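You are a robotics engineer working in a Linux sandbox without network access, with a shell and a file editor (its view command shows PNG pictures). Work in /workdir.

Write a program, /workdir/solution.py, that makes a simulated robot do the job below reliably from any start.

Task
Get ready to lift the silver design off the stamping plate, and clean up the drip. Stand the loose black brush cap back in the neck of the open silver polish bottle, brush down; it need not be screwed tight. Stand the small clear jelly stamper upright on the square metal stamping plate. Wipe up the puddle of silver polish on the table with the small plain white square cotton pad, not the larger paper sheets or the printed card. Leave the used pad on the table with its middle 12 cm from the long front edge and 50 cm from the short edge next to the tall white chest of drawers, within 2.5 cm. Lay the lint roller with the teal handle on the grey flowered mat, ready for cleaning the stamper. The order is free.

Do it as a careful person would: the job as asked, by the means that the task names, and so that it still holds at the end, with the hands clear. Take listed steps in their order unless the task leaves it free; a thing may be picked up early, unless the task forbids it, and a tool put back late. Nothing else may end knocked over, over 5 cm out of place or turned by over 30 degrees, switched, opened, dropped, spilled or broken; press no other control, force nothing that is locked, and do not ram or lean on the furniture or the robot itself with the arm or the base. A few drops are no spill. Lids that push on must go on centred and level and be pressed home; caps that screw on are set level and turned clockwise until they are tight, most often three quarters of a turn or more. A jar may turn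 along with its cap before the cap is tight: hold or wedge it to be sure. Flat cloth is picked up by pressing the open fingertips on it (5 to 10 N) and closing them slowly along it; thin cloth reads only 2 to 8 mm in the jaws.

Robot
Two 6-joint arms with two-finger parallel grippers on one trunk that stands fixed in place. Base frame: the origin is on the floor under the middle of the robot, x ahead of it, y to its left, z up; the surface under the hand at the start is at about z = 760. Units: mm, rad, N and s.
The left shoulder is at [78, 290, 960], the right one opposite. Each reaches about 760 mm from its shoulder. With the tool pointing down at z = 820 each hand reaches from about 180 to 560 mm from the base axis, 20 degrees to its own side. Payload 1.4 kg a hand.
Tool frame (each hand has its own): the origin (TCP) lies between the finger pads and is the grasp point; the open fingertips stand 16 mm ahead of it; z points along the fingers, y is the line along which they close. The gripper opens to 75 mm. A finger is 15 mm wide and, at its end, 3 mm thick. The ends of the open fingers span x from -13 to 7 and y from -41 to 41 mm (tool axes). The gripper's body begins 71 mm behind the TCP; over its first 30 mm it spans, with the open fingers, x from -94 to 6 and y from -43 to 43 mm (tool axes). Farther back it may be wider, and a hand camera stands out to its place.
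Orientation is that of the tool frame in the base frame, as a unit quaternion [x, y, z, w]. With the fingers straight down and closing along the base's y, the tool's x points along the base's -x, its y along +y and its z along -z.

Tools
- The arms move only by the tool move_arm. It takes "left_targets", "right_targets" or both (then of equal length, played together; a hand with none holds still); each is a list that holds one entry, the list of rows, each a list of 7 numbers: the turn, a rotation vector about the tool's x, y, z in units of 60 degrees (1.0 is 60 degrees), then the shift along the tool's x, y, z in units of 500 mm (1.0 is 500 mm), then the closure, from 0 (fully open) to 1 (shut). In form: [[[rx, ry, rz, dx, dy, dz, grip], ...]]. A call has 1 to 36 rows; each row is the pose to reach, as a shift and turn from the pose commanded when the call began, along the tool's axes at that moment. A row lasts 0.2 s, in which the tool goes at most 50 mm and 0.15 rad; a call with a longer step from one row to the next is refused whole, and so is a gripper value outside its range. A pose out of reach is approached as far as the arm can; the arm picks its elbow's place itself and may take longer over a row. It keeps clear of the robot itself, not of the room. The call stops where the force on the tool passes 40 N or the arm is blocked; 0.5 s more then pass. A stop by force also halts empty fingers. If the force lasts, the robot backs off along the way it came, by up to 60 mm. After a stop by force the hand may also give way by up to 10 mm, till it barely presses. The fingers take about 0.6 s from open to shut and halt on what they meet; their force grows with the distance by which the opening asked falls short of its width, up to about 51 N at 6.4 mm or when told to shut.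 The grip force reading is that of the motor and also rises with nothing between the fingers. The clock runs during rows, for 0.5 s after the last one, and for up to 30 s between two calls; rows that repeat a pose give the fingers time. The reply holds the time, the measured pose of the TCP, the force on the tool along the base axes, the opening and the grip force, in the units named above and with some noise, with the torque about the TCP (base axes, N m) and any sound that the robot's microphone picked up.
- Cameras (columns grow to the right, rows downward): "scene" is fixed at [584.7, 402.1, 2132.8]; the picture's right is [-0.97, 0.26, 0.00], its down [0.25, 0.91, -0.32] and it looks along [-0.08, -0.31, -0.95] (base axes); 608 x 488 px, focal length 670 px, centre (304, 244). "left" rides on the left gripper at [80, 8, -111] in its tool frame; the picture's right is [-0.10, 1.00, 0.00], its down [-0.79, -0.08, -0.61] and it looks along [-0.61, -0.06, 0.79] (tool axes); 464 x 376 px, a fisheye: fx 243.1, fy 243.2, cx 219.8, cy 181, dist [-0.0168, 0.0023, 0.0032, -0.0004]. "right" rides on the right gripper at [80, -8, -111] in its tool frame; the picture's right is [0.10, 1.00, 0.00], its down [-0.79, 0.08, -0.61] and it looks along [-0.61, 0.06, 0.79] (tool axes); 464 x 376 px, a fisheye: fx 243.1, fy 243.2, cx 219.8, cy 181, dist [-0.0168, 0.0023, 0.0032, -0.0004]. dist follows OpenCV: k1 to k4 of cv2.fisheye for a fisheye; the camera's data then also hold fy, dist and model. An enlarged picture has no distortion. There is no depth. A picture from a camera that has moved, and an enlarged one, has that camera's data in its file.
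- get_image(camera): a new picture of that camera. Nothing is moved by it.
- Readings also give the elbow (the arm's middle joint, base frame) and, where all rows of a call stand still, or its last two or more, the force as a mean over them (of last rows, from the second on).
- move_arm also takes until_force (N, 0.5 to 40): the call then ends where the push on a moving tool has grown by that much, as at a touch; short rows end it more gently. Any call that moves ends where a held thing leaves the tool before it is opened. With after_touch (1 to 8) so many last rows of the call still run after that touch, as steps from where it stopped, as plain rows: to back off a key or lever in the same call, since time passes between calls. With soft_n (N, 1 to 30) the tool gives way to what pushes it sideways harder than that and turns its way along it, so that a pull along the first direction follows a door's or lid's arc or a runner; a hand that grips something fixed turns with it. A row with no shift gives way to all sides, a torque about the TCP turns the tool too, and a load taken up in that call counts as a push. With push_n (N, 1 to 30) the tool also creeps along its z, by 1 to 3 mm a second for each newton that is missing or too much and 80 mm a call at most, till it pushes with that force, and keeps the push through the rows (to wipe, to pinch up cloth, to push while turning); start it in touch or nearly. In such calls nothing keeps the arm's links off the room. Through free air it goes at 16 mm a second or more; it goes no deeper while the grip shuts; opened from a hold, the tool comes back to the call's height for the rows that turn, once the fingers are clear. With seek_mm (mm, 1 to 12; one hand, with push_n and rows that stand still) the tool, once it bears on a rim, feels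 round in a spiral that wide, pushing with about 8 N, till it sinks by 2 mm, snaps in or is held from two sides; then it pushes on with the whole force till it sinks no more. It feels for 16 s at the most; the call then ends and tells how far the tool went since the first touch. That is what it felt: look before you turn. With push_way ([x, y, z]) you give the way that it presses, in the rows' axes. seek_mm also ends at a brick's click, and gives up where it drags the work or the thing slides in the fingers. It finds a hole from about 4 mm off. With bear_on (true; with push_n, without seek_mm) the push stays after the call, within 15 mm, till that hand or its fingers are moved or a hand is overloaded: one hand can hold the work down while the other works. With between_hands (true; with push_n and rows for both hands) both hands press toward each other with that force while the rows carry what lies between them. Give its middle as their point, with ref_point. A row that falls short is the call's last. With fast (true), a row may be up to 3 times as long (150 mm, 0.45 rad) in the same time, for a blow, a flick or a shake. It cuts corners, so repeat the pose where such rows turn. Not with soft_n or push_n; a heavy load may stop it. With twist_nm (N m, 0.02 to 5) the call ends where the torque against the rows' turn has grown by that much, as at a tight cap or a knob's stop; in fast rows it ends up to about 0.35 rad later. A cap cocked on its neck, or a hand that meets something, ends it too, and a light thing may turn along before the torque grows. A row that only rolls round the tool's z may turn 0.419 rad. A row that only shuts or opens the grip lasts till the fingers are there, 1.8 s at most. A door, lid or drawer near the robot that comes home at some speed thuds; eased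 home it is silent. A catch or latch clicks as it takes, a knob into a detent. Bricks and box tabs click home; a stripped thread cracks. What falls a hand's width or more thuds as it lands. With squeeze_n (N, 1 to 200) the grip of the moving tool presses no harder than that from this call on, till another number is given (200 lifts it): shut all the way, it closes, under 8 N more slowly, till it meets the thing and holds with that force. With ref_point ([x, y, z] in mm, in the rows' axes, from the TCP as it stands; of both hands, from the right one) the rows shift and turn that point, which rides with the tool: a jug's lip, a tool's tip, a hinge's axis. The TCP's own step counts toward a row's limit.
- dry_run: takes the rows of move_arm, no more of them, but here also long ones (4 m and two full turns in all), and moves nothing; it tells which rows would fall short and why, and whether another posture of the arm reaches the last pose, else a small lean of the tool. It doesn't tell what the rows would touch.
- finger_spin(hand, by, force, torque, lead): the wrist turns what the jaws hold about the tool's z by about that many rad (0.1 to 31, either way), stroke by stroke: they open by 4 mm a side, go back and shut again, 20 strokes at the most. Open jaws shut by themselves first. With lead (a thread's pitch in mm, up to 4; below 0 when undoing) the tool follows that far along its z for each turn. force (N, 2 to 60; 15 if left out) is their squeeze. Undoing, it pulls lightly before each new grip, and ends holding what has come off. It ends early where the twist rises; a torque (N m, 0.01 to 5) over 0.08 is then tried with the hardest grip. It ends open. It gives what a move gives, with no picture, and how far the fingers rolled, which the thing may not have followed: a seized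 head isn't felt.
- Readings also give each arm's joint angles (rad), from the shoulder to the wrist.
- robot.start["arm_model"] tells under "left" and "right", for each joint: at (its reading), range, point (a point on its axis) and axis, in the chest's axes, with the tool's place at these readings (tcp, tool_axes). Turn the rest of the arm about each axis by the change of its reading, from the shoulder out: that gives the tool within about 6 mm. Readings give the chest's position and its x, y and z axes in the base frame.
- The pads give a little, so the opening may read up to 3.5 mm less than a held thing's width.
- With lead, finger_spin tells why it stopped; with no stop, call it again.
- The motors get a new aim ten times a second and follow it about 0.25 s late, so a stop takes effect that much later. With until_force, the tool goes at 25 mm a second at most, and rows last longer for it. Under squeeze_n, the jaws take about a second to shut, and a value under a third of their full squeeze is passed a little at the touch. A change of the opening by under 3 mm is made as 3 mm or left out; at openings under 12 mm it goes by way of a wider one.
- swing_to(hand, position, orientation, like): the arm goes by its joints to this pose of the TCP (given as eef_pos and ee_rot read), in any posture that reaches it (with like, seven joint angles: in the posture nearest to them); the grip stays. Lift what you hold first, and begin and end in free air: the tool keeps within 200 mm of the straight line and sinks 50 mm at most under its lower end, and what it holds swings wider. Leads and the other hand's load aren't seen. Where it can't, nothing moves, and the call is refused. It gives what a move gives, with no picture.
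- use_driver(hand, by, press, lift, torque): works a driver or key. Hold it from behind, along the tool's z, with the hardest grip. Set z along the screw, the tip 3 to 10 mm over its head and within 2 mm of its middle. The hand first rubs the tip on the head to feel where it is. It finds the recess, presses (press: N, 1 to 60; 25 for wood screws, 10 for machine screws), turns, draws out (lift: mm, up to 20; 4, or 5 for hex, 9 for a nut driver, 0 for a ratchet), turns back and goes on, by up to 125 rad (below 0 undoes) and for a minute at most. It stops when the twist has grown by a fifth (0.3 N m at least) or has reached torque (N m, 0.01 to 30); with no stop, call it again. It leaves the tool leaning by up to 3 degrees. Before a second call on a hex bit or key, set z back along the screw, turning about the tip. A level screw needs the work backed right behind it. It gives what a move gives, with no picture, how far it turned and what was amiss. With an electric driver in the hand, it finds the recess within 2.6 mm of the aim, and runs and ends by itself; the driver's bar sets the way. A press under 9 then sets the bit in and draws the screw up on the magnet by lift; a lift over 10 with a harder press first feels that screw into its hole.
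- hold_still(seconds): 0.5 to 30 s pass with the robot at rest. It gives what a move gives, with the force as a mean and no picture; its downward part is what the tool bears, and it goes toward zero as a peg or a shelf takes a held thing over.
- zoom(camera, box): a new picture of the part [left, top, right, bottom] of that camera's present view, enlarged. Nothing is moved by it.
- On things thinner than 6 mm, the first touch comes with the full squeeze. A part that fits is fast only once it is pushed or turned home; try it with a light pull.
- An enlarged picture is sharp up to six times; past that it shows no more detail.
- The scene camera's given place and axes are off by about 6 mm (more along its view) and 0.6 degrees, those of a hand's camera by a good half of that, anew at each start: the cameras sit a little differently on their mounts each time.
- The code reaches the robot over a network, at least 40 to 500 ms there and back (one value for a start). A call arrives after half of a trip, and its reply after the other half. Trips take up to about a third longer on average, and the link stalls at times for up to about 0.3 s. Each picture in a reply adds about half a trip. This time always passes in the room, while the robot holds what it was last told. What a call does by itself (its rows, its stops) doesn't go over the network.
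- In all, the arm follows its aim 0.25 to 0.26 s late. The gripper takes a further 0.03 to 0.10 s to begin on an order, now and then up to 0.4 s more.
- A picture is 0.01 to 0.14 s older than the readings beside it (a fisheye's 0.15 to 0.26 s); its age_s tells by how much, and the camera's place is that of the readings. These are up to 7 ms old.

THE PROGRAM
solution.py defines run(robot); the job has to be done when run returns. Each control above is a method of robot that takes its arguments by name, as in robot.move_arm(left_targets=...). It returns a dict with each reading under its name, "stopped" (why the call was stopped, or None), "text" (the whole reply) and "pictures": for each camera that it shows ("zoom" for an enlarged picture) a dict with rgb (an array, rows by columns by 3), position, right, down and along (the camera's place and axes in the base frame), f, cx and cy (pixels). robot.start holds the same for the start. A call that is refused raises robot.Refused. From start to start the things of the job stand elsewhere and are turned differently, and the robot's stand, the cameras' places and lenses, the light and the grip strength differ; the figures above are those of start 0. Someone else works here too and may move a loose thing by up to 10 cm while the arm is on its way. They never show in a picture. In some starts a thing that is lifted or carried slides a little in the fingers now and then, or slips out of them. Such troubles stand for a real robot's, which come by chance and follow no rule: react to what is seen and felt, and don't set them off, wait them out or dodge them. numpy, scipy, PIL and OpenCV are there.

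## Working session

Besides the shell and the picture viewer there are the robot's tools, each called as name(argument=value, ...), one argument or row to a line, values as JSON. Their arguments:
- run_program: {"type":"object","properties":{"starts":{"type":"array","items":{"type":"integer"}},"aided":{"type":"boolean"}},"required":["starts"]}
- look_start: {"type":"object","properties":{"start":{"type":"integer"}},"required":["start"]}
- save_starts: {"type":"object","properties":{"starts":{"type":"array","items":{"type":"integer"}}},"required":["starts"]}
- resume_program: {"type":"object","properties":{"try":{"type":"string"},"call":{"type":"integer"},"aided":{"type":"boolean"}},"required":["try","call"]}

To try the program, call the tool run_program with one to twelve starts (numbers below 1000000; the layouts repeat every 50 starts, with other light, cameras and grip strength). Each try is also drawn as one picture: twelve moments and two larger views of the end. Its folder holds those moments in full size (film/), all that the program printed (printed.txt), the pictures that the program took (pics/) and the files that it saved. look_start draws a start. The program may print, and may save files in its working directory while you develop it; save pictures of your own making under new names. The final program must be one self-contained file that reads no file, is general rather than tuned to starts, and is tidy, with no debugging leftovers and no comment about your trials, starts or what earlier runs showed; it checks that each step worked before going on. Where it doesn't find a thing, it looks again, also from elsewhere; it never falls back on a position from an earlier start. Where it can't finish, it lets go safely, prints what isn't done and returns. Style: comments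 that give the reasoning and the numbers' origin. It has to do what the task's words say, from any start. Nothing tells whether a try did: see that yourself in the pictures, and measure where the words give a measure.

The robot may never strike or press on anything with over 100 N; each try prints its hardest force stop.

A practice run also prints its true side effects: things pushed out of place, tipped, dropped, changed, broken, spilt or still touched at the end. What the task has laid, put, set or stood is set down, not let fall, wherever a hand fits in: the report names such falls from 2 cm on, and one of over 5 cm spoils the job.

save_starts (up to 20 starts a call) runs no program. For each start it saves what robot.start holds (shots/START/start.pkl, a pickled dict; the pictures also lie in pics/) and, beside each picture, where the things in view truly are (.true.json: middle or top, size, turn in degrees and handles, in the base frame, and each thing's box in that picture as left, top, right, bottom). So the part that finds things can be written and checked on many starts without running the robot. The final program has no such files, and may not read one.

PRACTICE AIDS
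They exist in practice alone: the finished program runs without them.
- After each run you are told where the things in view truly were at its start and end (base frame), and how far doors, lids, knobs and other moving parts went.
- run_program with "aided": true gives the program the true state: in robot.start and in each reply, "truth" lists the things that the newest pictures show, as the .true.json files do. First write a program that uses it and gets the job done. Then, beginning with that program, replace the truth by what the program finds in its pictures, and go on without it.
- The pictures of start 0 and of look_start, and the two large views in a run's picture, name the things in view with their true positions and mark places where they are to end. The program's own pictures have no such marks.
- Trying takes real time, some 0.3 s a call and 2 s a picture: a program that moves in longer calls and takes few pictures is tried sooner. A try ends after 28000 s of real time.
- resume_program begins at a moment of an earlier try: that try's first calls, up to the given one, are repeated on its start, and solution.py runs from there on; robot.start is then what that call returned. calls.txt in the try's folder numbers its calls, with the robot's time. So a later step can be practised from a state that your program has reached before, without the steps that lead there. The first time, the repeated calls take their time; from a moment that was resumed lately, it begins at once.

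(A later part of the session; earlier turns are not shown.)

```bash
cd /workdir && cat src/h_job.py
```

```text
# ---------------------------------------------------------------- wiping

class PadSlide:
    """Slides the pad over the table under the fingertips, along the first route that an arm can do.

    A route is a list of stops: x, y, and within how many mm. The pace is 25 mm a second; slower,
    the pad soaks up no more, and only pushes what it cannot hold ahead of it as one bead.
    """

    OPENING, PUSH, STEP = 24.0, 1, 5.0  # the joints' friction adds some newtons to the push

    def __init__(self, arms, survey, routes):
        self.x, self.pressing = survey[PAD], False
        for self.stops in routes:
            self.cost, self.R, self.arm = min((self.plan(arm, survey) for arm in arms), key=lambda plan: plan[0])
            if np.isfinite(self.cost):
                return
        raise Trouble("neither arm can slide the pad along its way")

    def plan(self, arm, survey):
        """The hand keeps its axes all the way, and a centimetre of reach in hand for its corrections."""
        places = lifted(np.array([self.x[:2]] + [stop[:2] for stop in self.stops]), PAD.z + FINGER[3, 2])
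        azimuth = np.radians(np.arange(-120, 121, 5.0))
        R, cost = leaning(azimuth, 0.0), (azimuth + 0.96 * arm.sign) ** 2  # this way the camera also sees the mat
        for p in polyline(places, 3):
            p = np.tile(p, (len(R), 1))
            cost += stretch(arm, p, R) + crowding(arm, p, R, self.OPENING, survey.obstacles())
            cost += survey.robot_stand[0](p + R @ arm.mount[0]) < 5  # from over the stand the pad is hidden
            cost[arm.solve(p, R)[1] < 10] = np.inf
        return cost.min(), R[cost.argmin()], arm

    def over(self, height):
        return lifted(self.x, PAD.z + FINGER[3, 2] + height), self.R

    def run(self):
        self.arm.swing([self.arm.aside(300, 400, 0.5), self.arm.solve(*self.over(130))[0]], opening=self.OPENING)
        self.press()
        while self.stops:
            *stop, within = self.stops[0]
            self.slide(stop, within)
            self.stops = self.stops[1:]

    def press(self):
        arm = self.arm
        arm.swing([arm.solve(*self.over(60))[0]], opening=self.OPENING)
        arm.locate()
        for height, reach in ((22, 12), (4, 6)):
            self.x = sight(arm, PAD, self.x, reach)
            arm.approach(*self.over(height))
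        self.pressing = True
        arm.play([arm.aim] * 8, push_n=self.PUSH)

    def slide(self, stop, within):
        """The joints' friction and the pad's slip take up a part of each go, so each is checked by sight."""
        arm = self.arm
        for _ in range(8):
            way, before = lifted(stop - self.x[:2], 0.0), arm.pose()[0]
            if np.linalg.norm(way) < within:
                return
            try:
                arm.glide(before + way, self.STEP, push_n=self.PUSH)
                arm.locate()
            finally:  # a go that is stopped has moved the pad, too
                here = arm.pose()[0]
                self.x = self.x + at_height(here - before, 0)
            self.x = sight(arm, PAD, self.x, 10)
            if np.linalg.norm(here[:2] - self.x[:2]) > 14:  # the fingers have slid toward its edge
                self.release()
                self.press()
        if np.linalg.norm(stop - self.x[:2]) > within + 10:
            raise Trouble("the pad does not follow the fingers")

    def clings(self, pressed):
        """Whether the pad has come up with the fingers, wholly or by an edge; flat, it scores over 0.45."""
        view = self.arm.picture()
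        held, flat = PAD.fit(view.placed(pressed.C, pressed.R), self.x, 5)[1], PAD.fit(view, self.x, 10)[1]
        return flat < max(held, 0.4)

    def release(self):
        """Takes the sideways pull off, lest the hand flick the pad, and lifts.

        A wet pad can cling to the fingertips; then they are spread farther before the next lift.
        """
        arm = self.arm
        for opening in (32, 50, OPEN) if self.pressing else ():
            p, R = arm.forward(arm.joints())
            arm.play(arm.rows([arm.inverse(at_height(p, arm.aim[0][2]), R)[0]], 8))
            arm.jaws(opening)
            pressed = arm.camera()
            for _ in range(4):  # the aim has crept down by an unknown way
                if arm.camera().C[2] < pressed.C[2] + 14:
                    arm.glide(arm.pose()[0] + 18 * UP, 4)
            arm.locate()
            if not self.clings(pressed):
                break
            arm.glide(self.over(2)[0], 4)
        if self.pressing:
            arm.rise(30)
            arm.swing([arm.inverse(*arm.aim)[0]])
        self.pressing = False


# ---------------------------------------------------------------- the job

class Job:
    """Looks, does the first step that is still open, and looks again, till all are done."""

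    TRIES = 6
    FROM_FRONT, FROM_SIDE = 120.0, 500.0  # the pad's place
    # From where the right hand sees an edge of the table and the mat: x and y from the mat, z, lean.
    FRONT_VIEWS = (-300, -360, 1000, 0), (-300, -400, 1000, 0), (-300, -400, 1030, 0.15)
    SIDE_VIEWS = (-230, -430, 1000, 0.15), (-260, -480, 1020, 0.2), (-230, -470, 980, 0.1), (-100, -500, 1040, 0.15)

    def __init__(self, robot):
        self.robot = robot
        self.arms = [Arm(robot, side) for side in ("right", "left")]
        for arm in self.arms:
            for y in (470, 400, 330):  # over the plain table the fingers' outlines are clear
                arm.swing([arm.aside(300, y, 0.6)])
                if arm.find_fingers():
                    break
        centre, yaw = thrice(lambda: find_mat(SceneCamera(robot, 0.0).picture(), np.array([600, 0, MAT_Z]), 84))
        facing = -yaw  # the mat's long side runs along the table's front
        self.robot_stand = robot_stand(facing)
        for arm in self.arms:
            arm.face(facing)
            arm.park()
        self.mat = thrice(lambda: Mat(SceneCamera(robot, facing), turn(2, facing) @ centre))
        for arm in self.arms:
            self.calibrate(arm)
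        self.survey = self.pad_goal = self.lean = self.bottle_home = None
        self.left, self.guesses = {}, []
        self.roller_laid, self.wipes = False, 0

    def calibrate(self, arm):
        """Sees the mat in postures as different as those that the steps will need."""
        arm.mat = self.mat
        near = unit((arm.shoulder - self.mat.centre) * [1, 1, 0])
        for short, z, lean, roll in ((160, 900, 0.25, 0), (85, 880, 0.55, 1.5), (85, 880, 0.55, -1.5),
                                     (50, 880, 0.75, 0)):
            arm.swing([arm.toward(at_height(self.mat.centre + short * near, z), lean, roll)])
            arm.locate()
        arm.park()

    # -- finding

    def other_plans(self):
        yield self.survey.around()
        yield from self.hand_plans(0.6)

    def hand_plans(self, step):
        """The parts of the table that each hand can get over."""
        for arm in self.arms[::-1]:
            plans = []
            for x, y, lean in ((-290, 380, 0), (-290, 130, 0), (-130, 100, 0.35), (-130, 300, 0.35)):
                arm.swing([arm.toward(at_height(self.mat.centre + [x, -arm.sign * y, 0], 960), lean)], opening=OPEN)
                view, (p, R) = arm.locate() or arm.picture(), arm.pose()
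                plans.append(Plan([view], at_height(p + 250 * R[:, 2], MAT_Z), (190, 190), step))
            arm.park()
            yield from plans

    def need(self, *shapes):
        plans = self.other_plans()
        while missing := [shape for shape in shapes if self.survey[shape] is None]:
            plan = next(plans, None)
            if plan is None:
                raise Trouble(f"{missing[0].name} is nowhere to be seen")
            for shape in missing:
                self.survey.seek(shape, plan)

    def edge_by_hand(self, poses, *rays):
        """A table's edge as the right hand sees it, best from where it also sees the mat and thus knows its place.

        A robot that stands at a slant does not get to all of those places; at need it looks from where it parks.
        """
        arm, edge = self.arms[0], None
        try:
            for dx, dy, z, lean in poses:
                p = at_height(self.mat.centre + [dx, dy, 0], z)
                if not 180 < arm.range(p) < 560:
                    continue
                arm.swing([arm.aside(300, 400, 0.5), arm.solve(p, leaning(-0.4, lean))[0]], opening=OPEN)
                self.robot.hold_still(seconds=0.5)
                picture = arm.picture()
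                located = self.mat.locate(picture, 12) or self.mat.locate(picture, 36)
                seen = table_edge(located or picture, *rays)
                edge = seen or edge
                if seen and located:
                    break
        finally:
            arm.park()
        edge = edge or table_edge(arm.picture(), *rays) or table_edge(self.mat.scene.picture(), *rays)
        if edge is None:
            raise Trouble("the table's edge is not to be seen")
        return edge

    def find_pad_goal(self):
        """Measures from the table's edges. The chest of drawers is at its right end.

        That end is mostly beyond the scene camera's picture, and the robot's stand may hide the front edge.
        """
        if self.pad_goal is None:
            start, back = at_height(self.mat.centre + [-200, 0, 0], TABLE_Z), heading(np.pi)
            front, out = (table_edge(self.mat.scene.picture(), start - [0, 100, 0], back, 400, 160)
                          or self.edge_by_hand(self.FRONT_VIEWS, start - [0, 550, 0], back, 150, 80))
            right = np.cross(UP, out)
            start = front - 160 * out + ((start - front) @ right + 480) * right
            side, _ = self.edge_by_hand(self.SIDE_VIEWS, start, right, 150, 30)
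            self.pad_goal = (front - self.FROM_FRONT * out + ((side - front) @ right - self.FROM_SIDE) * right)[:2]
        return self.pad_goal

    # -- the steps, and how each is seen to be done

    def perform(self, action):
        try:
            action.run()
        finally:
            with contextlib.suppress(Trouble):
                action.release()
            action.arm.withdraw()

    def look(self):
        stands = self.survey.stands if self.survey else []
        self.survey = thrice(lambda: Survey(self.mat, self.robot_stand, self.left, stands))

    def cap_is_in(self):
        return self.survey[CAPPED] is not None and np.linalg.norm(self.lean) < STRAIGHT

    def fetch_bottle(self, arm):
        """Brings it well within an arm's reach, and clear of the 190 mm that a hand needs behind the stamper."""
        others = [x[:2] for x in (self.survey[STAMPER], self.survey[PLATE]) if x is not None]

        def wish(x):
            near = sum(np.maximum(190 - np.linalg.norm(x - other, axis=-1), 0) ** 2 for other in others)
            return np.maximum(arm.range(x) - 540, 0) ** 2 / 100 + near / 400

        fetch = BottleErrand(self.arms, self.survey, BOTTLE, wish)
        if self.bottle_home is None:
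            self.bottle_home = fetch.x
        self.perform(fetch)
        self.look()

    def plan_cap(self):
        """An arm holds the cap upright up to 626 mm from its shoulder, and needs some of that to correct."""
        self.need(CAP, BOTTLE)
        with contextlib.suppress(Trouble):
            action = CapErrand(self.arms, self.survey)
            if action.arm.range(self.survey[BOTTLE]) < 595:
                return action
        arm = min(self.arms, key=lambda arm: arm.range(self.survey[CAP]))
        if arm.range(self.survey[BOTTLE]) > 560:
            self.fetch_bottle(arm)
            self.need(CAP, BOTTLE)
        return CapErrand(self.arms, self.survey)

    def put_cap_in(self):
        apart = self.survey[CAP] is not None and self.survey[BOTTLE] is not None
        if self.lean is None or apart:
            action = self.plan_cap()
        else:
            action = CapPinch(self.arms, self.survey, self.left[CAPPED], self.lean)
        try:
            self.perform(action)
        finally:
            if action.lean is not None:
                self.left[CAPPED], self.lean = action.bottle, action.lean

    def bottle_shape(self):
        return BOTTLE if self.survey[CAPPED] is None else CAPPED

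    def bottle_is_back(self):
        x = self.survey[self.bottle_shape()]
        return self.bottle_home is None or (x is not None and np.linalg.norm(x - self.bottle_home) < 25)

    def put_bottle_back(self):
        shape = self.bottle_shape()
        self.need(shape)
        action = BottleErrand(self.arms, self.survey, shape, lambda x: ((x - self.bottle_home) ** 2).sum(-1) / 25)
        self.perform(action)
        self.left[shape] = action.goal[0][:2]

    def stamper_stands(self):
        stamper, plate = self.survey[STAMPER], self.survey[PLATE]
        return stamper is not None and plate is not None and np.linalg.norm(stamper - plate[:2]) < 12

    def guess_stamper(self):
        """Over a flower its rings score little better than look-alikes; the hand camera tells before it grips."""
        for x, score in self.survey.candidates(STAMPER, self.survey.around()):
            if score > STAMPER.least / 2 and all(np.linalg.norm(x - other) > 15 for other in self.guesses):
                self.guesses.append(x)
                self.survey.places[STAMPER] = x
                return

    def stand_stamper(self):
        if self.survey[STAMPER] is None:
            self.guess_stamper()
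        self.need(STAMPER, PLATE)
        if not self.stamper_stands():
            self.left[STAMPER] = self.left[PLATE] = self.survey[PLATE]
            self.perform(StamperErrand(self.arms, self.survey))

    def roller_lies(self):
        """If it has slipped out over the mat, it is taken up again and laid down properly."""
        x = self.survey[ROLLER]
        return (self.roller_laid and x is not None
                and self.survey.on_mat(lifted(x, MAT_Z) + np.outer([-60, 95], heading(x[2])), 0).all())

    def lay_roller(self):
        self.need(ROLLER)
        if not self.roller_lies():
            self.roller_laid = False
            self.perform(RollerErrand(self.arms, self.survey))
            self.roller_laid = True

    def is_wiped(self):
        """The pad is full with about four fifths of the puddle's 1100 mm²; the rest can only be thinned out."""
        left = sum(map(len, self.survey.puddles(self.survey.wide)))
        return self.wipes > 0 and left < (90 if self.wipes == 1 else 350)

    def find_puddle(self):
        for plan in itertools.chain([self.survey.wide], self.hand_plans(1.0)):
            for puddle in self.survey.puddles(plan):
                return puddle.mean(0)
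        raise Trouble("the puddle is nowhere to be seen")

    def wipe(self):
        """Round the puddle, then through it in one straight stroke that goes on to the pad's place.

        What the pad cannot hold would be left as a bead where the stroke turns or ends; a long
        stroke rubs it out. The lane leaves room for half the puddle and half the pad's diagonal.
        """
        self.need(PAD)
        goal, middle = (*self.find_pad_goal(), 6), self.find_puddle()
        axes = -turn(2, self.mat.yaw)[:2, :2].T  # away from the mat, and to the right

        def stop(aside, along, within):
            return (*(middle[:2] + [aside, along] @ axes), within)

        def from_stand(stop):
            return self.robot_stand[0](np.array(stop))

        pad, place = ((np.array(p[:2]) - middle[:2]) @ axes.T for p in (self.survey[PAD], goal))
        lanes = [[stop(aside, along, 12) for along in (62, -62) if along < pad[1] + 30] for aside in (68, -68)]
        lane = min(lanes, key=lambda lane: any(from_stand(stop) < 53 for stop in lane))  # the hand needs that
        slant = np.clip(place[0] / max(place[1], 1), -0.25, 0.25)
        strokes = [[stop(-62 * s, -62, 5), stop(far * s, far, 35), goal] for s, far in ((slant, 200), (0, 150))]
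        strokes += [[stop(0, -62, 5), stop(0, far, 20)] for far in (200, 150, 100)]  # for the other arm to go on
        strokes.sort(key=lambda stroke: from_stand(stroke[1]) < 70)  # nearer, the stand hides the pad
        slide = PadSlide(self.arms, self.survey, [lane + stroke for stroke in strokes])
        to_come = len(slide.stops) - len(lane) - 1
        try:
            self.slide_pad(slide)
        finally:
            self.wipes += len(slide.stops) <= to_come

    def pad_lies(self):
        """Of the 25 mm allowed, 8 are kept for the errors of measuring."""
        pad = self.survey[PAD]
        return pad is not None and self.pad_goal is not None and np.linalg.norm(pad[:2] - self.pad_goal) < 17

    def leave_pad(self):
        """Where no arm reaches both the pad and its place, one brings it half way for the other."""
        self.need(PAD)
        goal = self.find_pad_goal()
        if not self.pad_lies():
            half_way = (goal + self.survey[PAD][:2]) / 2
            self.slide_pad(PadSlide(self.arms, self.survey, [[(*goal, 6)], [(*half_way, 15)]]))

    def slide_pad(self, slide):
        try:
            self.perform(slide)
        finally:
            self.left[PAD] = slide.x

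    def work(self):
        """Returns the steps that are not done. The cap is first, since it lies against the plate."""
        steps = {"stand the brush cap in the bottle": (self.cap_is_in, self.put_cap_in),
                 "stand the stamper on the plate": (self.stamper_stands, self.stand_stamper),
                 "put the bottle back where it stood": (self.bottle_is_back, self.put_bottle_back),
                 "lay the lint roller on the mat": (self.roller_lies, self.lay_roller),
                 "wipe up the puddle": (self.is_wiped, self.wipe),
                 "leave the pad at its place": (self.pad_lies, self.leave_pad)}
        cap, stamper, bottle, *_ = tries = dict.fromkeys(steps, 0)
        while True:
            self.look()
            undone = [name for name, (done, _) in steps.items() if not done()]
            to_try = [name for name in undone if tries[name] < self.TRIES]
            if bottle in to_try and (cap in to_try or stamper in to_try):  # it was fetched for their sake
                to_try.remove(bottle)
            if not to_try:
                return undone
            name = min(to_try, key=lambda name: tries[name] // 2)  # after two tries, others go first
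            tries[name] += 1
            try:
                steps[name][1]()
            except (Trouble, self.robot.Refused, ValueError) as trouble:  # the last: a fit had nothing to go on
                print(f"Could not {name} this time: {trouble}")


def run(robot):
    try:
        undone = Job(robot).work()
    except (Trouble, robot.Refused, ValueError) as trouble:
        print(f"The job is not done: {trouble}")
        return
    print("Not done: " + "; ".join(undone) if undone else "All steps are done.")
```

```bash
cd /workdir && head -c 29000 src/g_errand.py
```

```text
# ---------------------------------------------------------------- moving a thing

def frame(x):
    """The origin (on the floor) and axes of a thing at a place."""
    return lifted(x, 0.0), turn(2, x[..., 2] if x.shape[-1] > 2 else 0 * x[..., 0])


def compose(outer, inner):
    return outer[0] + (outer[1] @ inner[0][..., None])[..., 0], outer[1] @ inner[1]


def pick_out(arrays, index):
    return tuple(a[index] for a in arrays)


def sight(arm, shape, x, reach):
    """A thing's place as the hand camera shows it, within reach mm of x."""
    points = np.concatenate(shape.lines(x, arm.camera().C))
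    view = arm.enlarged(points, 10 + 2 * reach) if shape.radius < 20 else arm.picture()
    x, score = max((shape.fit(view, x, r) for r in {min(reach, 3), reach}), key=lambda fit: fit[1])
    if score < shape.least_close * (1 if reach > 3 else 0.75):  # a narrow search has fewer look-alikes
        raise Trouble(f"{shape.name} is not where it was")
    return x


class Errand:
    """Takes a thing from its place to a goal, with the arm and the grip that suit both ends.

    A grip is a pose of the tool in the thing's own frame, a goal is a place for that frame; grips()
    and goals() give many of each, with their costs. BALLS is the thing's shape in its frame.
    """

    PLUMB = 10.0  # the last part of the way down, which has to be vertical
    PARTING = 50.0  # the opening for letting go; the hand sways by some millimetres as it rises
    SLIDE = 18.0  # how far the thing may slide between the pads and still be held
    DOUBT = (0.05, 0.05, 0.08, 0.1)  # against a slide across, between and along the line of sight, and a turn

    def __init__(self, arms, survey):
        self.survey, self.x = survey, survey[self.SHAPE]
        self.obstacles = survey.obstacles(without=self.SHAPE)
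        self.targets, self.holding = self.goals(), False
        options = []
        for arm in arms:
            *grips, cost = self.grips(arm)
            picks = compose(frame(self.x), grips)
            cost = cost + stretch(arm, *picks)
            ok = np.isfinite(cost)
            cost[ok] += crowding(arm, *pick_out(picks, ok), self.OPENING, self.obstacles)
            best = np.argsort(cost)[:min(np.isfinite(cost).sum(), 400000 // max(len(self.targets[2]), 400))]
            options.append((*self.pair(arm, pick_out(grips, best), cost[best], frame(self.x)), arm))
        self.cost, self.grip, self.goal, self.arm = min(options, key=lambda option: option[0])
        if not np.isfinite(self.cost):
            raise Trouble(f"neither arm can take {self.SHAPE.name} to its place")

    def pair(self, arm, grips, cost, start):
        """The cheapest grip and goal, after their cost. Less turning of the joints is better."""
        *goals, extra = self.targets
        if not len(cost) or not len(extra):
            return np.inf, None, None
        i, j = combinations(np.arange(len(cost)), np.arange(len(extra)))
        places = compose(pick_out(goals, j), pick_out(grips, i))
        way = arm.solve(*places)[0] - arm.solve(*compose(start, grips))[0][i]
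        cost = cost[i] + extra[j] + stretch(arm, *places, self.PLUMB) + 0.06 * (way ** 2).sum(-1)
        total, k = cheapest(cost, lambda k: crowding(arm, *pick_out(places, k), self.PARTING, self.obstacles,
                                                     self.PLUMB))
        return total, pick_out(grips, i[k]), pick_out(goals, j[k])

    def run(self):
        self.base = frame(self.x)  # the frame over which the hand is
        self.take()
        self.carry()
        self.deliver()

    def over(self, height):
        p, R = compose(self.base, self.grip)
        return raised(self.arm, p, height), R

    def come_over(self):
        arm = self.arm
        arm.swing([arm.aside(300, 400, 0.5), arm.solve(*self.over(130))[0], arm.solve(*self.over(70))[0]],
                  opening=self.OPENING)
        arm.locate()

    def take(self):
        arm = self.arm
        self.come_over()
        for height, reach in ((35, 12), (16, 3)):
            self.x = sight(arm, self.SHAPE, self.x, reach)
            self.base = frame(self.x)
            arm.approach(*self.over(height))
        arm.settle(self.over(7)[0], (2, 4))
        arm.settle(self.over(0)[0], (3, 1.2))
        self.grasp()

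    def grasp(self):
        arm = self.arm
        self.holding = True
        arm.jaws(0, squeeze_n=self.SQUEEZE)
        self.check_hold()
        arm.locate()
        (p, R), (aimed, axes) = arm.pose(), compose(self.base, self.grip)
        self.regrip((p - aimed) @ axes * [1, 0, 1], rotvec(axes.T @ R)[1])  # closing centres it in y

    def regrip(self, shift, angle):
        """Notes that the tool has shifted on the thing, and turned about the line between its pads."""
        p, R = self.grip
        self.grip = p + R @ shift, R @ turn(1, angle)

    def check_hold(self):
        if not self.WIDTH[0] < self.arm.width() < self.WIDTH[1]:
            raise Trouble(f"{self.SHAPE.name} is not in the fingers as it should be")

    def outline(self, eye):
        return self.SHAPE.lines(0 * self.x, eye)

    def misleading(self, turns):
        """For turns in the fingers, whether the outline would fit the picture for a wrong reason."""
        return False

    def look_at_grip(self, *others):
        """Follows a slide or turn between the pads. Returns the picture, which also shows others."""
        self.check_hold()
        arm, (p, R), eye = self.arm, self.grip, self.arm.mount[0]
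        lines = [(line - p) @ R for line in self.outline(p + R @ eye)]
        here, axes = arm.pose()
        points = np.concatenate([here + np.concatenate(lines) @ axes.T, *others])
        view = arm.enlarged(points, 22) if np.ptp(arm.camera().pixels(points), axis=0).max() < 200 else arm.picture()
        along = unit(-eye * [1, 0, 1])
        ways = np.array([np.cross([0, 1, 0], along), [0, 1, 0], along])

        def score(v):  # faint outlines have look-alikes, so a change has to fit clearly better
            moved = [line @ turn(1, -v[:, 3]) + (v[:, :3] @ ways)[:, None] for line in lines]
            change = (v / [2.0, 0.7, 2.0, 0.06]) ** 2
            return edges.score(moved) - (change / (1 + change)) @ self.DOUBT - self.misleading(v[:, 3])

        starts = [np.zeros(4)]  # the coarse search can miss thin outlines, so "no change" is refined, too
        for blur, reach, step, halvings in ((0.6, [self.SLIDE, 0, self.SLIDE, 0.6], [0.7, 1, 3, 0.03], 0),
                                            (0.2, [0.8, 0.8, 3, 0.03], [0.2, 0.2, 1, 0.01], 2)):
            edges = Edges(view.placed(*arm.mount), max(1.2, blur * view.f[0] / 140))  # blur is in mm
            slip, quality = max((search(score, x, reach, step, halvings) for x in starts), key=lambda fit: fit[1])
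            starts.append(slip)
        if quality > 0.8 * self.SHAPE.least_close:  # the fingers hide a part
            self.regrip(-turn(1, -slip[3]) @ (slip[:3] @ ways), -slip[3])
        return view

    def travel(self, base):
        """Carries the thing to over another frame, as low as is clear, so that a slip does no harm."""
        arm, (p, R) = self.arm, self.grip
        load = np.column_stack([(self.BALLS[:, :3] - p) @ R, self.BALLS[:, 3]])
        balls = np.vstack([hand_shape(arm, self.WIDTH[1]), load])
        ends = [compose(b, self.grip) for b in (self.base, base)]
        heights = (26, 33, 42, 52, 65, 80, 100, 130)
        ways = [[arm.solve(raised(arm, p, height), R)[0] for p, R in ends] for height in heights]
        poses = [arm.true_pose(np.linspace(*q, 40)) for q in ways]  # the arm may hang 8 mm below these
        gaps = np.array([clearance(balls, p - 8 * UP, R, self.obstacles + [TABLE]).min() for p, R in poses])
        k = np.argmax(gaps > min(7, gaps.max() - 1))
        arm.rise(max(self.over(heights[k])[0][2] - arm.pose()[0][2], 10))
        self.check_hold()
        self.base = base
        droop = max(arm.droop() - 5, 0) * UP  # up to 25 mm at full reach; the swing's end wins back 5
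        arm.swing([arm.solve(raised(arm, p, heights[k]) + droop, R)[0] for p, R in ends], step=25)
        arm.locate()

    def carry(self):
        for _ in range(3):
            self.travel((self.goal[0] + (self.PLUMB - 10) * UP, self.goal[1]))
            before = self.grip
            self.look_at_grip()
            if np.linalg.norm(rotvec(before[1].T @ self.grip[1])) < 0.12:
                return
            cost, _, goal = self.pair(self.arm, [a[None] for a in self.grip], np.zeros(1), self.base)
            if not np.isfinite(cost):
                break
            self.goal = goal
        raise Trouble(f"{self.SHAPE.name} has turned in the fingers")

    def deliver(self):
        self.set_down()

    def set_down(self):
        """Lowers the thing till it is aimed 2 mm into what it stands on; the soft arm takes that up.

        A hand that stays higher than that twice has met the ground early.
        """
        self.arm.approach(*self.over(12))
        self.look_at_grip()
        self.arm.settle(self.over(6)[0], (3, 4), 5)
        for _ in range(2):
            if self.arm.nudge(self.over(-2)[0])[2] < 3:
                break
        self.let_go()

    def let_go(self):
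        self.arm.jaws(self.PARTING)
        self.holding = False

    def release(self):
        """Puts back what is still in the fingers."""
        if self.holding:
            self.PARTING = self.OPENING
            with contextlib.suppress(Trouble):
                self.travel(frame(self.x))
                self.set_down()
        if self.holding:
            self.let_go()


def rod(places, radii, z):
    return np.array([(s, 0, z, r) for s, r in np.broadcast(places, radii)], float)


def upright_grips(z):
    """Grips round a standing thing at a height.

    The hand reaches farthest with the pads' ends, and leaning till its camera is just over the mat.
    """
    azimuth, lean, short = combinations(np.radians(np.arange(0, 360, 7.5)), np.radians(np.r_[-50:60:5, 60, 62:68]),
                                        [0.0, 7.0, 11.0, 14.0, 16.0, 18.0])
    R = leaning(azimuth, lean)
    return z * UP - short[:, None] * (R[..., 2] - UP / 5), R, lean ** 2 + (short / 8) ** 2


class BottleErrand(Errand):
    """Moves the bottle, open or capped, without turning it; wish gives a cost for places on the mat."""

    OPENING, SQUEEZE, WIDTH = 48.0, 20, (21, 31)
    BALLS = np.array([(0, 0, z, radius) for z, radius in ((775, 15), (787, 15), (806, 10), (826, 10))], float)

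    def __init__(self, arms, survey, shape, wish):
        self.SHAPE, self.wish = shape, wish
        super().__init__(arms, survey)

    def grips(self, arm):
        return upright_grips(782.0)

    def look_at_grip(self):
        """Glass shows too faintly to follow a slide; the soft arm takes one up as it sets the bottle down."""
        self.check_hold()

    def goals(self):
        places = grid(at_height(self.survey.mat.centre, 0), MAT_HALF, 4.0, self.survey.mat.yaw).reshape(-1, 3)
        room = self.survey.bare_mat(self.SHAPE)(places) - self.SHAPE.radius
        way = np.linalg.norm(places[:, :2] - self.x, axis=1)
        cost = np.where(room > 5, self.wish(places[:, :2]) + way / 100 + 3 * np.exp(-room / 20), np.inf)
        best = np.argsort(cost)[:400]
        return places[best], turn(2, np.zeros(len(best))), cost[best]


class StamperErrand(Errand):
    SHAPE, OPENING, SQUEEZE, WIDTH = STAMPER, 50.0, 20, (25, 37)
    BALLS = np.array([(0, 0, z, 18) for z in (775, 789, 803)], float)

    def grips(self, arm):
        """By its widest part, which is above its middle, so that it hangs upright."""
        return upright_grips(801.0)

    def goals(self):
        yaw = np.radians(np.arange(0, 360, 7.5))
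        return np.tile(at_height(self.survey[PLATE], PLATE.z - MAT_Z), (len(yaw), 1)), turn(2, yaw), 0 * yaw

    def deliver(self):
        plate = sight(self.arm, PLATE, self.survey[PLATE], 3)
        self.base = at_height(plate, self.base[0][2]), self.base[1]
        self.set_down()


class RollerErrand(Errand):
    SHAPE, OPENING, SQUEEZE, WIDTH, PARTING = ROLLER, 44.0, 40, (10, 26), 44.0
    BALLS = np.vstack([rod(np.arange(-96, 0, 12), 11, ROLLER.z), rod(np.arange(10, 97, 12), 23, ROLLER.z)])

    def grips(self, arm):
        """By the handle, near to the roll, which is the heavy end, and as deep as the table allows.

        A rolled hand's lower finger rises as it closes, so that may begin right on the table.
        """
        way, place, pitch, roll = combinations([1.0, -1.0], np.arange(-28.0, -71, -14),
                                               np.radians(np.arange(40, 151, 5)), np.radians(np.arange(-40, 41, 10)))
        R = turn(2, np.arccos(way)) @ grasp_axes(heading(0.0), -UP, pitch, roll)
        inward = unit(R[..., 2] * [0, 1, 1])
        tips = (FINGER[2:4] + [0, self.OPENING / 2 + 3, 0]) * [[[1, 1, 1]], [[1, -1, 1]]]
        lowest = (R[:, 2] @ tips.reshape(-1, 3).T).min(1)
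        depth = (ROLLER.z + lowest - TABLE_Z - 4.5 + 8 * np.abs(np.sin(roll))) / np.cos(roll)
        p = place[:, None] * heading(0.0) + ROLLER.z * UP + depth[:, None] * inward
        cost = (place / 70) ** 2 + (pitch - 1.6) ** 2 + (roll / 0.3) ** 2
        hand, (sheets, handle) = hand_shape(arm, self.WIDTH[0]), ROLLER.blocks(np.zeros(3))
        gap = np.minimum(clearance(hand, p, R, [sheets]), clearance(hand[hand[:, 2] < -50], p, R, [handle]))
        return p, R, np.where(gap > 3.5, cost + (gap < 6), np.inf)

    def outline(self, eye):
        """The hand hides the end that is not on its camera's side."""
        lines = super().outline(eye)
        return lines[3:6] if self.grip[1][0, 0] > 0 else lines[:3]

    def goals(self):
        """Places with the roll on the bare mat, the roomier the better.

        The handle is held off the ground by the roll, so at need it may jut over a sheet or the edge.
        """
        mat = self.survey.mat
        x, y, yaw = combinations(*(np.arange(-h, h, 8.0) for h in MAT_HALF), np.radians(np.arange(0, 360, 7.5)))
        origin = at_height(mat.centre, MAT_Z - TABLE_Z) + np.stack([x, y, 0 * x], -1) @ turn(2, mat.yaw).T
        points = origin[:, None] + self.BALLS[:, :1] * heading(yaw)[:, None]
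        room = self.survey.bare_mat(ROLLER)(points) - self.BALLS[:, 3]
        ok = (room[:, self.BALLS[:, 0] > 0].min(1) > 7) & self.survey.on_mat(points, -15).all(1)
        ok[ok] = clearance(self.BALLS, origin[ok], turn(2, yaw[ok]), self.obstacles) > 8
        return origin[ok], turn(2, yaw[ok]), 4 * np.exp(-np.maximum(room[ok].min(1), -3) / 10)


class CapErrand(Errand):
    SHAPE, OPENING, SQUEEZE, WIDTH, PLUMB, SLIDE = CAP, 28.0, 20, (12, 19), 46.0, 10.0
    DOUBT = (0.05, 0.05, 0.15, 0.25)  # its mouth shows against the bottle's many rings
    BALLS = np.vstack([rod([-10, 0, 10], 9, CAP.z), rod(np.arange(18, 44, 5), 3, CAP.z)])
    TOP = np.array([-CAP.radius, 0, CAP.z])
    lean = None  # once it is let go, how far its top is off the bottle's axis

    def grips(self, arm):
        """Slantwise from behind its top, so that the same grip can also hold it upright.

        The fingertips' corner comes 24 mm from the cap's mouth and 3.5 mm over the mat.
        """
        pitch, roll = combinations(np.radians(np.arange(40, 61, 2.0)), np.radians(np.arange(-20, 21, 2.5)))
        R = grasp_axes(heading(0.0), -UP, pitch, roll)
        inward = np.cos(pitch)[:, None] * R[..., 0] + np.sin(pitch)[:, None] * R[..., 2]
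        drop = (5.5 - 11 * np.abs(np.sin(roll))) / np.cos(roll)
        p = self.TOP + [CAP_LENGTH - 24, 0, 0] + drop[:, None] * inward - R @ FINGER[3]
        return p, R, (roll / 0.35) ** 2 + ((pitch - 0.95) / 0.25) ** 2

    def goals(self):
        yaw = np.radians(np.arange(0, 360, 3.0))
        Q = turn(2, yaw) @ turn(1, np.pi / 2)
        return at_height(self.survey[BOTTLE], SEATED_Z) - Q @ self.TOP, Q, 0 * yaw

    def outline(self, eye):
        """Held, the cap hides its stem from the camera, and its sides merge with the fingers."""
        axis = heading(0.0)
        return [arc(self.TOP + 0.8 * axis, axis, 8.0, eye, count=25),
                arc(self.TOP + CAP_LENGTH * axis, axis, CAP_RADIUS, eye, -1.2, 1.2, 25)]

    def misleading(self, turns):
        """With its top turned toward the camera, the arc of its mouth would fall on the top's ring."""
        return np.arccos(self.grip[1][0, 2]) - turns < 0.68

    def point(self, s):
        """In tool axes, the point of the cap's axis that is s from its top."""
        return (self.TOP + [s, 0, 0] - self.grip[0]) @ self.grip[1]

    def where(self, s):
        """That point, from the middle of the bottle's rim."""
        p, R = self.arm.pose()
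        return p + R @ self.point(s) - at_height(self.bottle, NECK_Z)

    def steer(self, s, height, off):
        """Moves that point to a height over the rim, and off its middle; returns the miss."""
        return self.arm.nudge(at_height(self.bottle + off, NECK_Z + height), self.point(s))

    def bottle_outline(self):
        return np.concatenate(NECK.lines(self.bottle, self.arm.camera().C))

    def follow_bottle(self, view, shape, reach):
        place, score = shape.fit(view, self.bottle, reach)
        if score > shape.least_close:
            self.bottle = place
        return score > shape.least_close

    def sight_bottle(self):
        """The neck shows between the fingers while the cap hangs beyond it and to the camera's side.

        Cap and neck are seen in one picture, so that the camera's own errors drop out.
        """
        arm = self.arm
        self.away = unit(self.bottle - arm.camera().C[:2])
        R = arm.pose()[1]
        R = spin(np.cross(R @ (self.point(1) - self.point(0)), -UP)) @ R
        off = 9 * self.away + 5 * np.sign(arm.mount[0][1]) * R[:2, 1]
        arm.approach(at_height(self.bottle, NECK_Z + 24) - R @ self.point(BRUSH_END), R)  # upright where it is to go in
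        for reach in (4, 8, 12):
            for _ in range(3):
                if np.linalg.norm(self.steer(BRUSH_END, 20, off)[:2]) < 2:
                    break
            if self.follow_bottle(self.look_at_grip(self.bottle_outline()), NECK, reach):
                return
        raise Trouble("the open bottle is not where it was")

    def hover(self, s, off=0.0):
        """Brings the brush's end, or the cap's mouth, to just over the rim. Either has 1.3 mm of play.

        The arm's steps scatter by about as much, so it takes several; it ends after a good one.
        They go down bit by bit, since the shoulder would lag by a centimetre if it had to reverse.
        Once the stem is in the neck, a wide step shifts the bottle, and the hand must not chase that far.
        """
        first = self.bottle
        for k, height in enumerate((17, 13, 10, 8, 7.5, 7, 6.5, 6, 5.5, 5, 4.5, 4, 4, 4, 4, 4, 4, 4)):
            self.steer(s, np.clip(self.where(s)[2], 3, height), off)
            if s == CAP_LENGTH:
                view = self.look_at_grip(self.bottle_outline())
                self.follow_bottle(view, UnderCap(view), 3)
            x, y, z = self.where(s)
            centred = np.linalg.norm(np.subtract((x, y), off)) < 0.4 + 0.025 * k
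            if z < -4 or (z < 9 and (centred or np.linalg.norm(self.bottle - first) > 8)):
                return

    def feed_brush(self):
        """Where it comes to rest on the rim, it is tried nearer and farther; the camera tells that worst."""
        for off in np.outer([0, 1.2, -1.2], self.away):
            self.hover(BRUSH_END, off)
            for _ in range(2):
                if self.steer(BRUSH_END, -6.5, off)[2] < 3.5:
                    break
            self.look_at_grip()
            if self.where(BRUSH_END)[2] < -3:
                return
            self.arm.rise(10)
            self.sight_bottle()
        raise Trouble("the brush does not find the bottle's neck")

    def look_at_lean(self):
        """In its place the cap stands straight. Caught on the rim, its top is 12 mm aside and 5 mm higher.

        The bottle may have shifted a little, so the cap's foot is fitted, too.
        """
        top = arc(at_height(self.bottle, SEATED_Z), UP, 22, self.arm.camera().C)
        view = self.arm.enlarged(np.concatenate([top, self.bottle_outline()]))
        mm = view.f[0] / np.linalg.norm(at_height(self.bottle, SEATED_Z - 15) - view.C)  # in pixels

        def score(v):  # by length, since a foreshortened outline finds look-alikes; all of it has 110 mm
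            foot, lean = self.bottle + v[:, :2], v[:, 2:]
            top = lifted(foot + lean, SEATED_Z + 5 * (np.linalg.norm(lean, axis=-1) > STRAIGHT))
            axis = unit(lifted(foot + lean / 8, NECK_Z) - top)
            mouth = top + CAP_LENGTH * axis
            lines = [arc(top + 0.8 * axis, axis, 8.0, view.C, count=17),
                     *flanks(top + 3 * axis, mouth, CAP_RADIUS, view.C, 11),
                     arc(mouth, axis, CAP_RADIUS, view.C, -1.2, 1.2, 11)]
            return edges.length(lines) / (110 * mm) - 0.004 * (v[:, :2] ** 2).sum(-1)

        found = np.zeros(4)
        for blur, reach, step in ((0.4, [4, 4, 16, 16], [1, 1, 0.7, 0.7]), (0.2, [1.5] * 4, [0.3] * 4)):
            edges = Edges(view, max(1.2, blur * mm))
            found, quality = search(score, found, reach, step)
        if quality < 0.38:
            raise Trouble("the brush cap is not to be seen on the bottle")
        self.bottle, self.lean = self.bottle + found[:2], found[2:]

    def deliver(self):
        """Lets the cap go just over the rim, brush inside; it sinks the last centimetre by itself.

        Pushed down, it would catch on the rim and drag the bottle.
        """
        self.bottle = self.survey[BOTTLE]
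        self.sight_bottle()
        self.feed_brush()
        self.hover(CAP_LENGTH)
        self.let_go()
        self.lean = 12 * self.away  # till it is seen to be straight
        self.look_at_lean()


class CapPinch(CapErrand):
    """Rights a cap that has caught on the rim. It leans to the side to which it is off, so the
    fingers close gently along that line; that slides it over the neck, and it drops home.
    """

    OPENING = 56.0

    def __init__(self, arms, survey, bottle, lean):
        self.bottle, self.lean, self.holding = bottle, lean, False
        azimuth, tilt = combinations(np.radians(np.arange(0, 360, 7.5)), np.radians(np.arange(0, 61, 7.5)))
        R = leaning(azimuth, tilt)
        p = at_height(-2 * unit(lean), SEATED_Z - 8) - R @ [-2, 0, 8]  # the pads' middle, 2 mm past the axis
        poses = compose(frame(bottle), (p, R))
        cost = (heading(azimuth)[:, :2] @ unit(lean) / 0.2) ** 2 + (tilt - 0.4) ** 2
        cost = np.array([cost + stretch(arm, *poses) + crowding(arm, *poses, self.OPENING, survey.obstacles())
                         for arm in arms])
        which, k = np.unravel_index(cost.argmin(), cost.shape)
        self.cost, self.arm, self.grip = cost.min(), arms[which], (p[k], R[k])
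        if not np.isfinite(self.cost):
            raise Trouble("neither arm can get at the leaning brush cap")

    def run(self):
        arm, self.base, planned = self.arm, frame(self.bottle), unit(self.lean)
        self.come_over()
        arm.approach(*self.over(35))
        self.look_at_lean()
        self.base = frame(self.bottle)
        if self.lean @ planned > STRAIGHT:
            arm.approach(*self.over(20))
            arm.settle(self.over(8)[0], (2, 4))
            arm.settle(self.over(0)[0], (1, 3), 5)
            arm.jaws(0, squeeze_n=3)
            arm.jaws(self.OPENING)
            self.look_at_lean()
```

```bash
cd /workdir && cat > t120.py <<'E'
import dev,sys,numpy as np,cv2
from PIL import Image
M=dev.load();np.set_printoptions(precision=2,suppress=True)
run=sys.argv[1];V=[v for v in dev.views(run,M) if v.tag=='mat'];ns=sorted({v.extra['n'] for v in V})
W=[v for v in V if v.extra['n']==ns[0]];c=W[0].extra['centre']
P=M.Plan(W,c,(140,210),0.4,25)
r=P.view.rgb
uv=P.view.pixels(c+[-9,12,0]).astype(int);print(uv)
sub=r[uv[1]-110:uv[1]+110,uv[0]-110:uv[0]+110]
print(np.percentile(r[uv[1]-40:uv[1]+40,uv[0]-40:uv[0]+40].reshape(-1,3),[5,50,95],axis=0))
print(np.percentile(r.reshape(-1,3),[50,90,95,99,99.9],axis=0))
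cue=M.PLATE.cue(P);print('cue',cue[uv[1],uv[0]])
best=max((M.PLATE.fit(P.view,np.array([c[0]-9,c[1]+12,a]),4,P) for a in np.radians(np.arange(0,90,5))),key=lambda f:f[1]);print(best[0]-[c[0],c[1],0],best[1],M.PLATE.judge(P,*best))
Image.fromarray(np.hstack([cv2.resize(sub,(660,660)),cv2.resize(r,(int(r.shape[1]*660/r.shape[0]),660))])).save('v/b.png')
E
python t120.py 065_start288
```

```text
[617 390]
[[237. 238. 239.]
 [238. 239. 240.]
 [238. 239. 240.]]
[[121. 123. 128.]
 [187. 187. 195.]
 [197. 198. 210.]
 [237. 238. 240.]
 [238. 239. 241.]]
cue -0.67705023
[-8.6  11.5   0.64] 0.41567212 0.41567212
```

View /workdir/v/b.png

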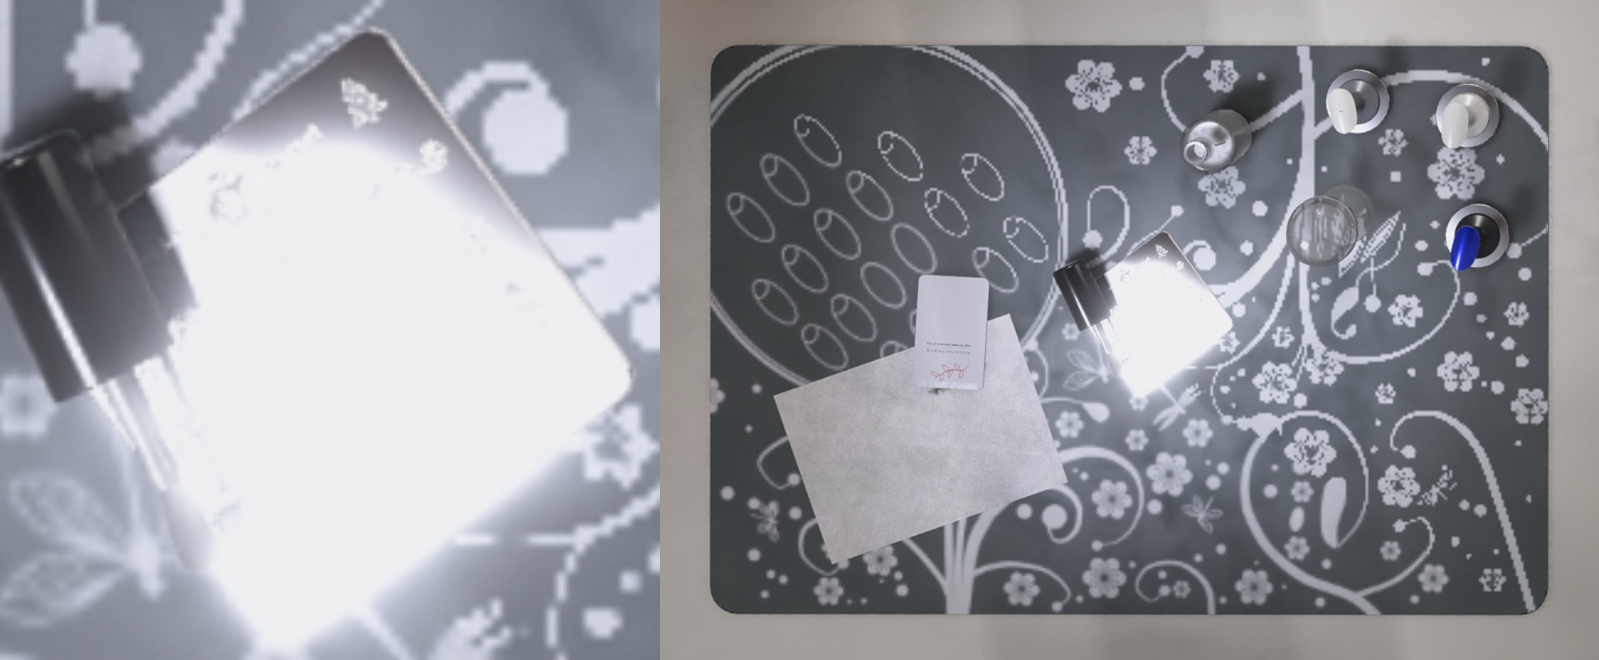

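```bash
cd /workdir && python - <<'E'
from ed import *
sub('e_things.py',"        detail += plan.view.rgb.min(2) > 240\n","        detail += plan.view.rgb.min(2) > 1.15 * np.percentile(plan.view.rgb.min(2), 94)  # whiter than paper\n")
E
python t118.py 065_start288 0,1,2; sed -i 's/sat=(P.view.rgb.min(2)>240).sum()\*.16/m=P.view.rgb.min(2);sat=(m>1.15*np.percentile(m,94)).sum()*.16/; s/if sat<100/if sat<400/' t119.py; time python t119.py
```

```text
53 the stamper [(array([-58., 107.]), 0.4), (array([-113.,  179.]), 0.25), (array([-59., 110.]), 0.23), (array([-117.,  178.]), 0.2), (array([-20., -71.]), 0.16)]
53 the plate [(array([-9., 12.]), 0.4), (array([-6., 13.]), 0.37), (array([ 2., 20.]), 0.28), (array([-113.,  123.]), 0.15), (array([113., -53.]), 0.13)]
103 the stamper [(array([-113.,  179.]), 0.25), (array([ 5., 92.]), 0.2), (array([-90., -66.]), 0.19), (array([-20., -71.]), 0.16), (array([-9., 58.]), 0.13)]
103 the plate [(array([-9., 12.]), 0.4), (array([-7., 13.]), 0.36), (array([ 2., 20.]), 0.29), (array([-113.,  123.]), 0.15), (array([113., -53.]), 0.15)]
205 the stamper [(array([-113.,  179.]), 0.25), (array([-116.,  178.]), 0.21), (array([ 5., 93.]), 0.21), (array([-19., -74.]), 0.14), (array([-50., -89.]), 0.13)]
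205 the plate [(array([-9., 10.]), 0.47), (array([-6., 10.]), 0.3), (array([113., -53.]), 0.16), (array([-113.,  181.]), 0.12), (array([113., 180.]), 0.12)]
77 [('051_start14', 1083, [0.9900000095367432, 0.5099999904632568]), ('051_start15', 1678, [0.9300000071525574, 0.49000000953674316]), ('051_start16', 798, [0.9399999976158142, 0.5]), ('051_start17', 1624, [0.9700000286102295, 0.5199999809265137]), ('051_start18', 1876, [0.8999999761581421, 0.4699999988079071]), ('051_start20', 448, [1.1399999856948853, 0.5799999833106995]), ('051_start21', 416, [1.0399999618530273, 0.5299999713897705]), ('052_start14', 1089, [0.9900000095367432, 0.5199999809265137]), ('052_start17', 1629, [0.9700000286102295, 0.5199999809265137]), ('052_start24', 1107, [0.949999988079071, 0.47999998927116394]), ('052_start25', 1368, [0.9300000071525574, 0.4699999988079071]), ('052_start26', 882, [0.9300000071525574, 0.49000000953674316]), ('052_start27', 755, [0.8799999952316284, 0.4099999964237213]), ('052_start28', 733, [0.36000001430511475, 0.2199999988079071]), ('053_start25', 1605, [0.9300000071525574, 0.4699999988079071]), ('053_start26', 877, [0.9300000071525574, 0.49000000953674316]), ('053_start28', 736, [0.3700000047683716, 0.25]), ('053_start64', 1507, [1.0199999809265137, 0.550000011920929]), ('053_start67', 1669, [1.0800000429153442, 0.5699999928474426]), ('053_start78', 407, [0.9599999785423279, 0.4699999988079071]), ('054_start50', 1798, [1.0199999809265137, 0.5099999904632568]), ('054_start53', 649, [0.3799999952316284, 0.17000000178813934]), ('054_start54', 528, [1.0199999809265137, 0.49000000953674316]), ('054_start55', 1025, [1.0099999904632568, 0.5099999904632568]), ('054_start58', 535, [1.1100000143051147, 0.5799999833106995]), ('054_start59', 1746, [1.0399999618530273, 0.5]), ('055_start62',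 710, [1.0399999618530273, 0.5099999904632568]), ('055_start63', 1150, [0.9700000286102295, 0.5099999904632568]), ('055_start65', 1431, [1.0099999904632568, 0.5]), ('055_start68', 610, [1.0099999904632568, 0.5]), ('055_start69', 1349, [0.9599999785423279, 0.49000000953674316]), ('055_start70', 956, [0.949999988079071, 0.47999998927116394]), ('055_start71', 1278, [0.9900000095367432, 0.5199999809265137]), ('057_start38', 777, [0.9100000262260437, 0.47999998927116394]), ('057_start89', 1130, [0.8899999856948853, 0.4399999976158142]), ('058_start138', 652, [1.0, 0.5099999904632568]), ('058_start139', 880, [0.9900000095367432, 0.47999998927116394]), ('058_start38', 780, [0.9100000262260437, 0.47999998927116394]), ('058_start39', 456, [0.6399999856948853, 0.33000001311302185]), ('058_start89', 1168, [0.8899999856948853, 0.4399999976158142]), ('061_start138', 656, [1.0199999809265137, 0.5]), ('061_start139', 885, [0.9900000095367432, 0.47999998927116394]), ('061_start38', 723, [0.9100000262260437, 0.47999998927116394]), ('061_start39', 456, [0.6399999856948853, 0.3199999928474426]), ('061_start89', 1136, [0.8899999856948853, 0.4399999976158142]), ('062_start138', 656, [1.0199999809265137, 0.5099999904632568]), ('062_start188', 938, [1.0099999904632568, 0.47999998927116394]), ('062_start189', 914, [1.0099999904632568, 0.4699999988079071]), ('062_start238', 726, [0.7900000214576721, 0.38999998569488525]), ('062_start239', 779, [0.9100000262260437, 0.41999998688697815]), ('062_start38', 723, [0.9100000262260437, 0.47999998927116394]), ('062_start39', 455, [0.6399999856948853, 0.33000001311302185]), ('064_start138', 651, [1.0199999809265137, 0.5099999904632568]), ('064_start239', 779, [0.9100000262260437, 0.41999998688697815]), ('064_start38', 708, [0.9100000262260437, 0.47999998927116394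]), ('064_start39', 456, [0.6399999856948853, 0.33000001311302185]), ('065_start189', 913, [1.0099999904632568, 0.47999998927116394]), ('065_start288', 3108, [0.4000000059604645, 0.2800000011920929]), ('065_start289', 670, [0.9300000071525574, 0.49000000953674316]), ('065_start339', 1213, [1.0, 0.49000000953674316]), ('065_start38', 790, [0.9100000262260437, 0.47999998927116394]), ('065_start39', 456, [0.6399999856948853, 0.33000001311302185]), ('065_start49', 768, [0.949999988079071, 0.5])]
real	2m21.225s
user	4m28.204s
sys	0m6.000s
```

```bash
cd /workdir && python lint.py; cp stub.py solution.py; cp -r src src_066
```

```text
local blocks x 891
local judge plan 935
local judge x 935
local lines eye 1003
local find expected 1093
local misleading turns 1397
local grips arm 1514
local grips arm 1534
local grips arm 1597
2180 lines []
```

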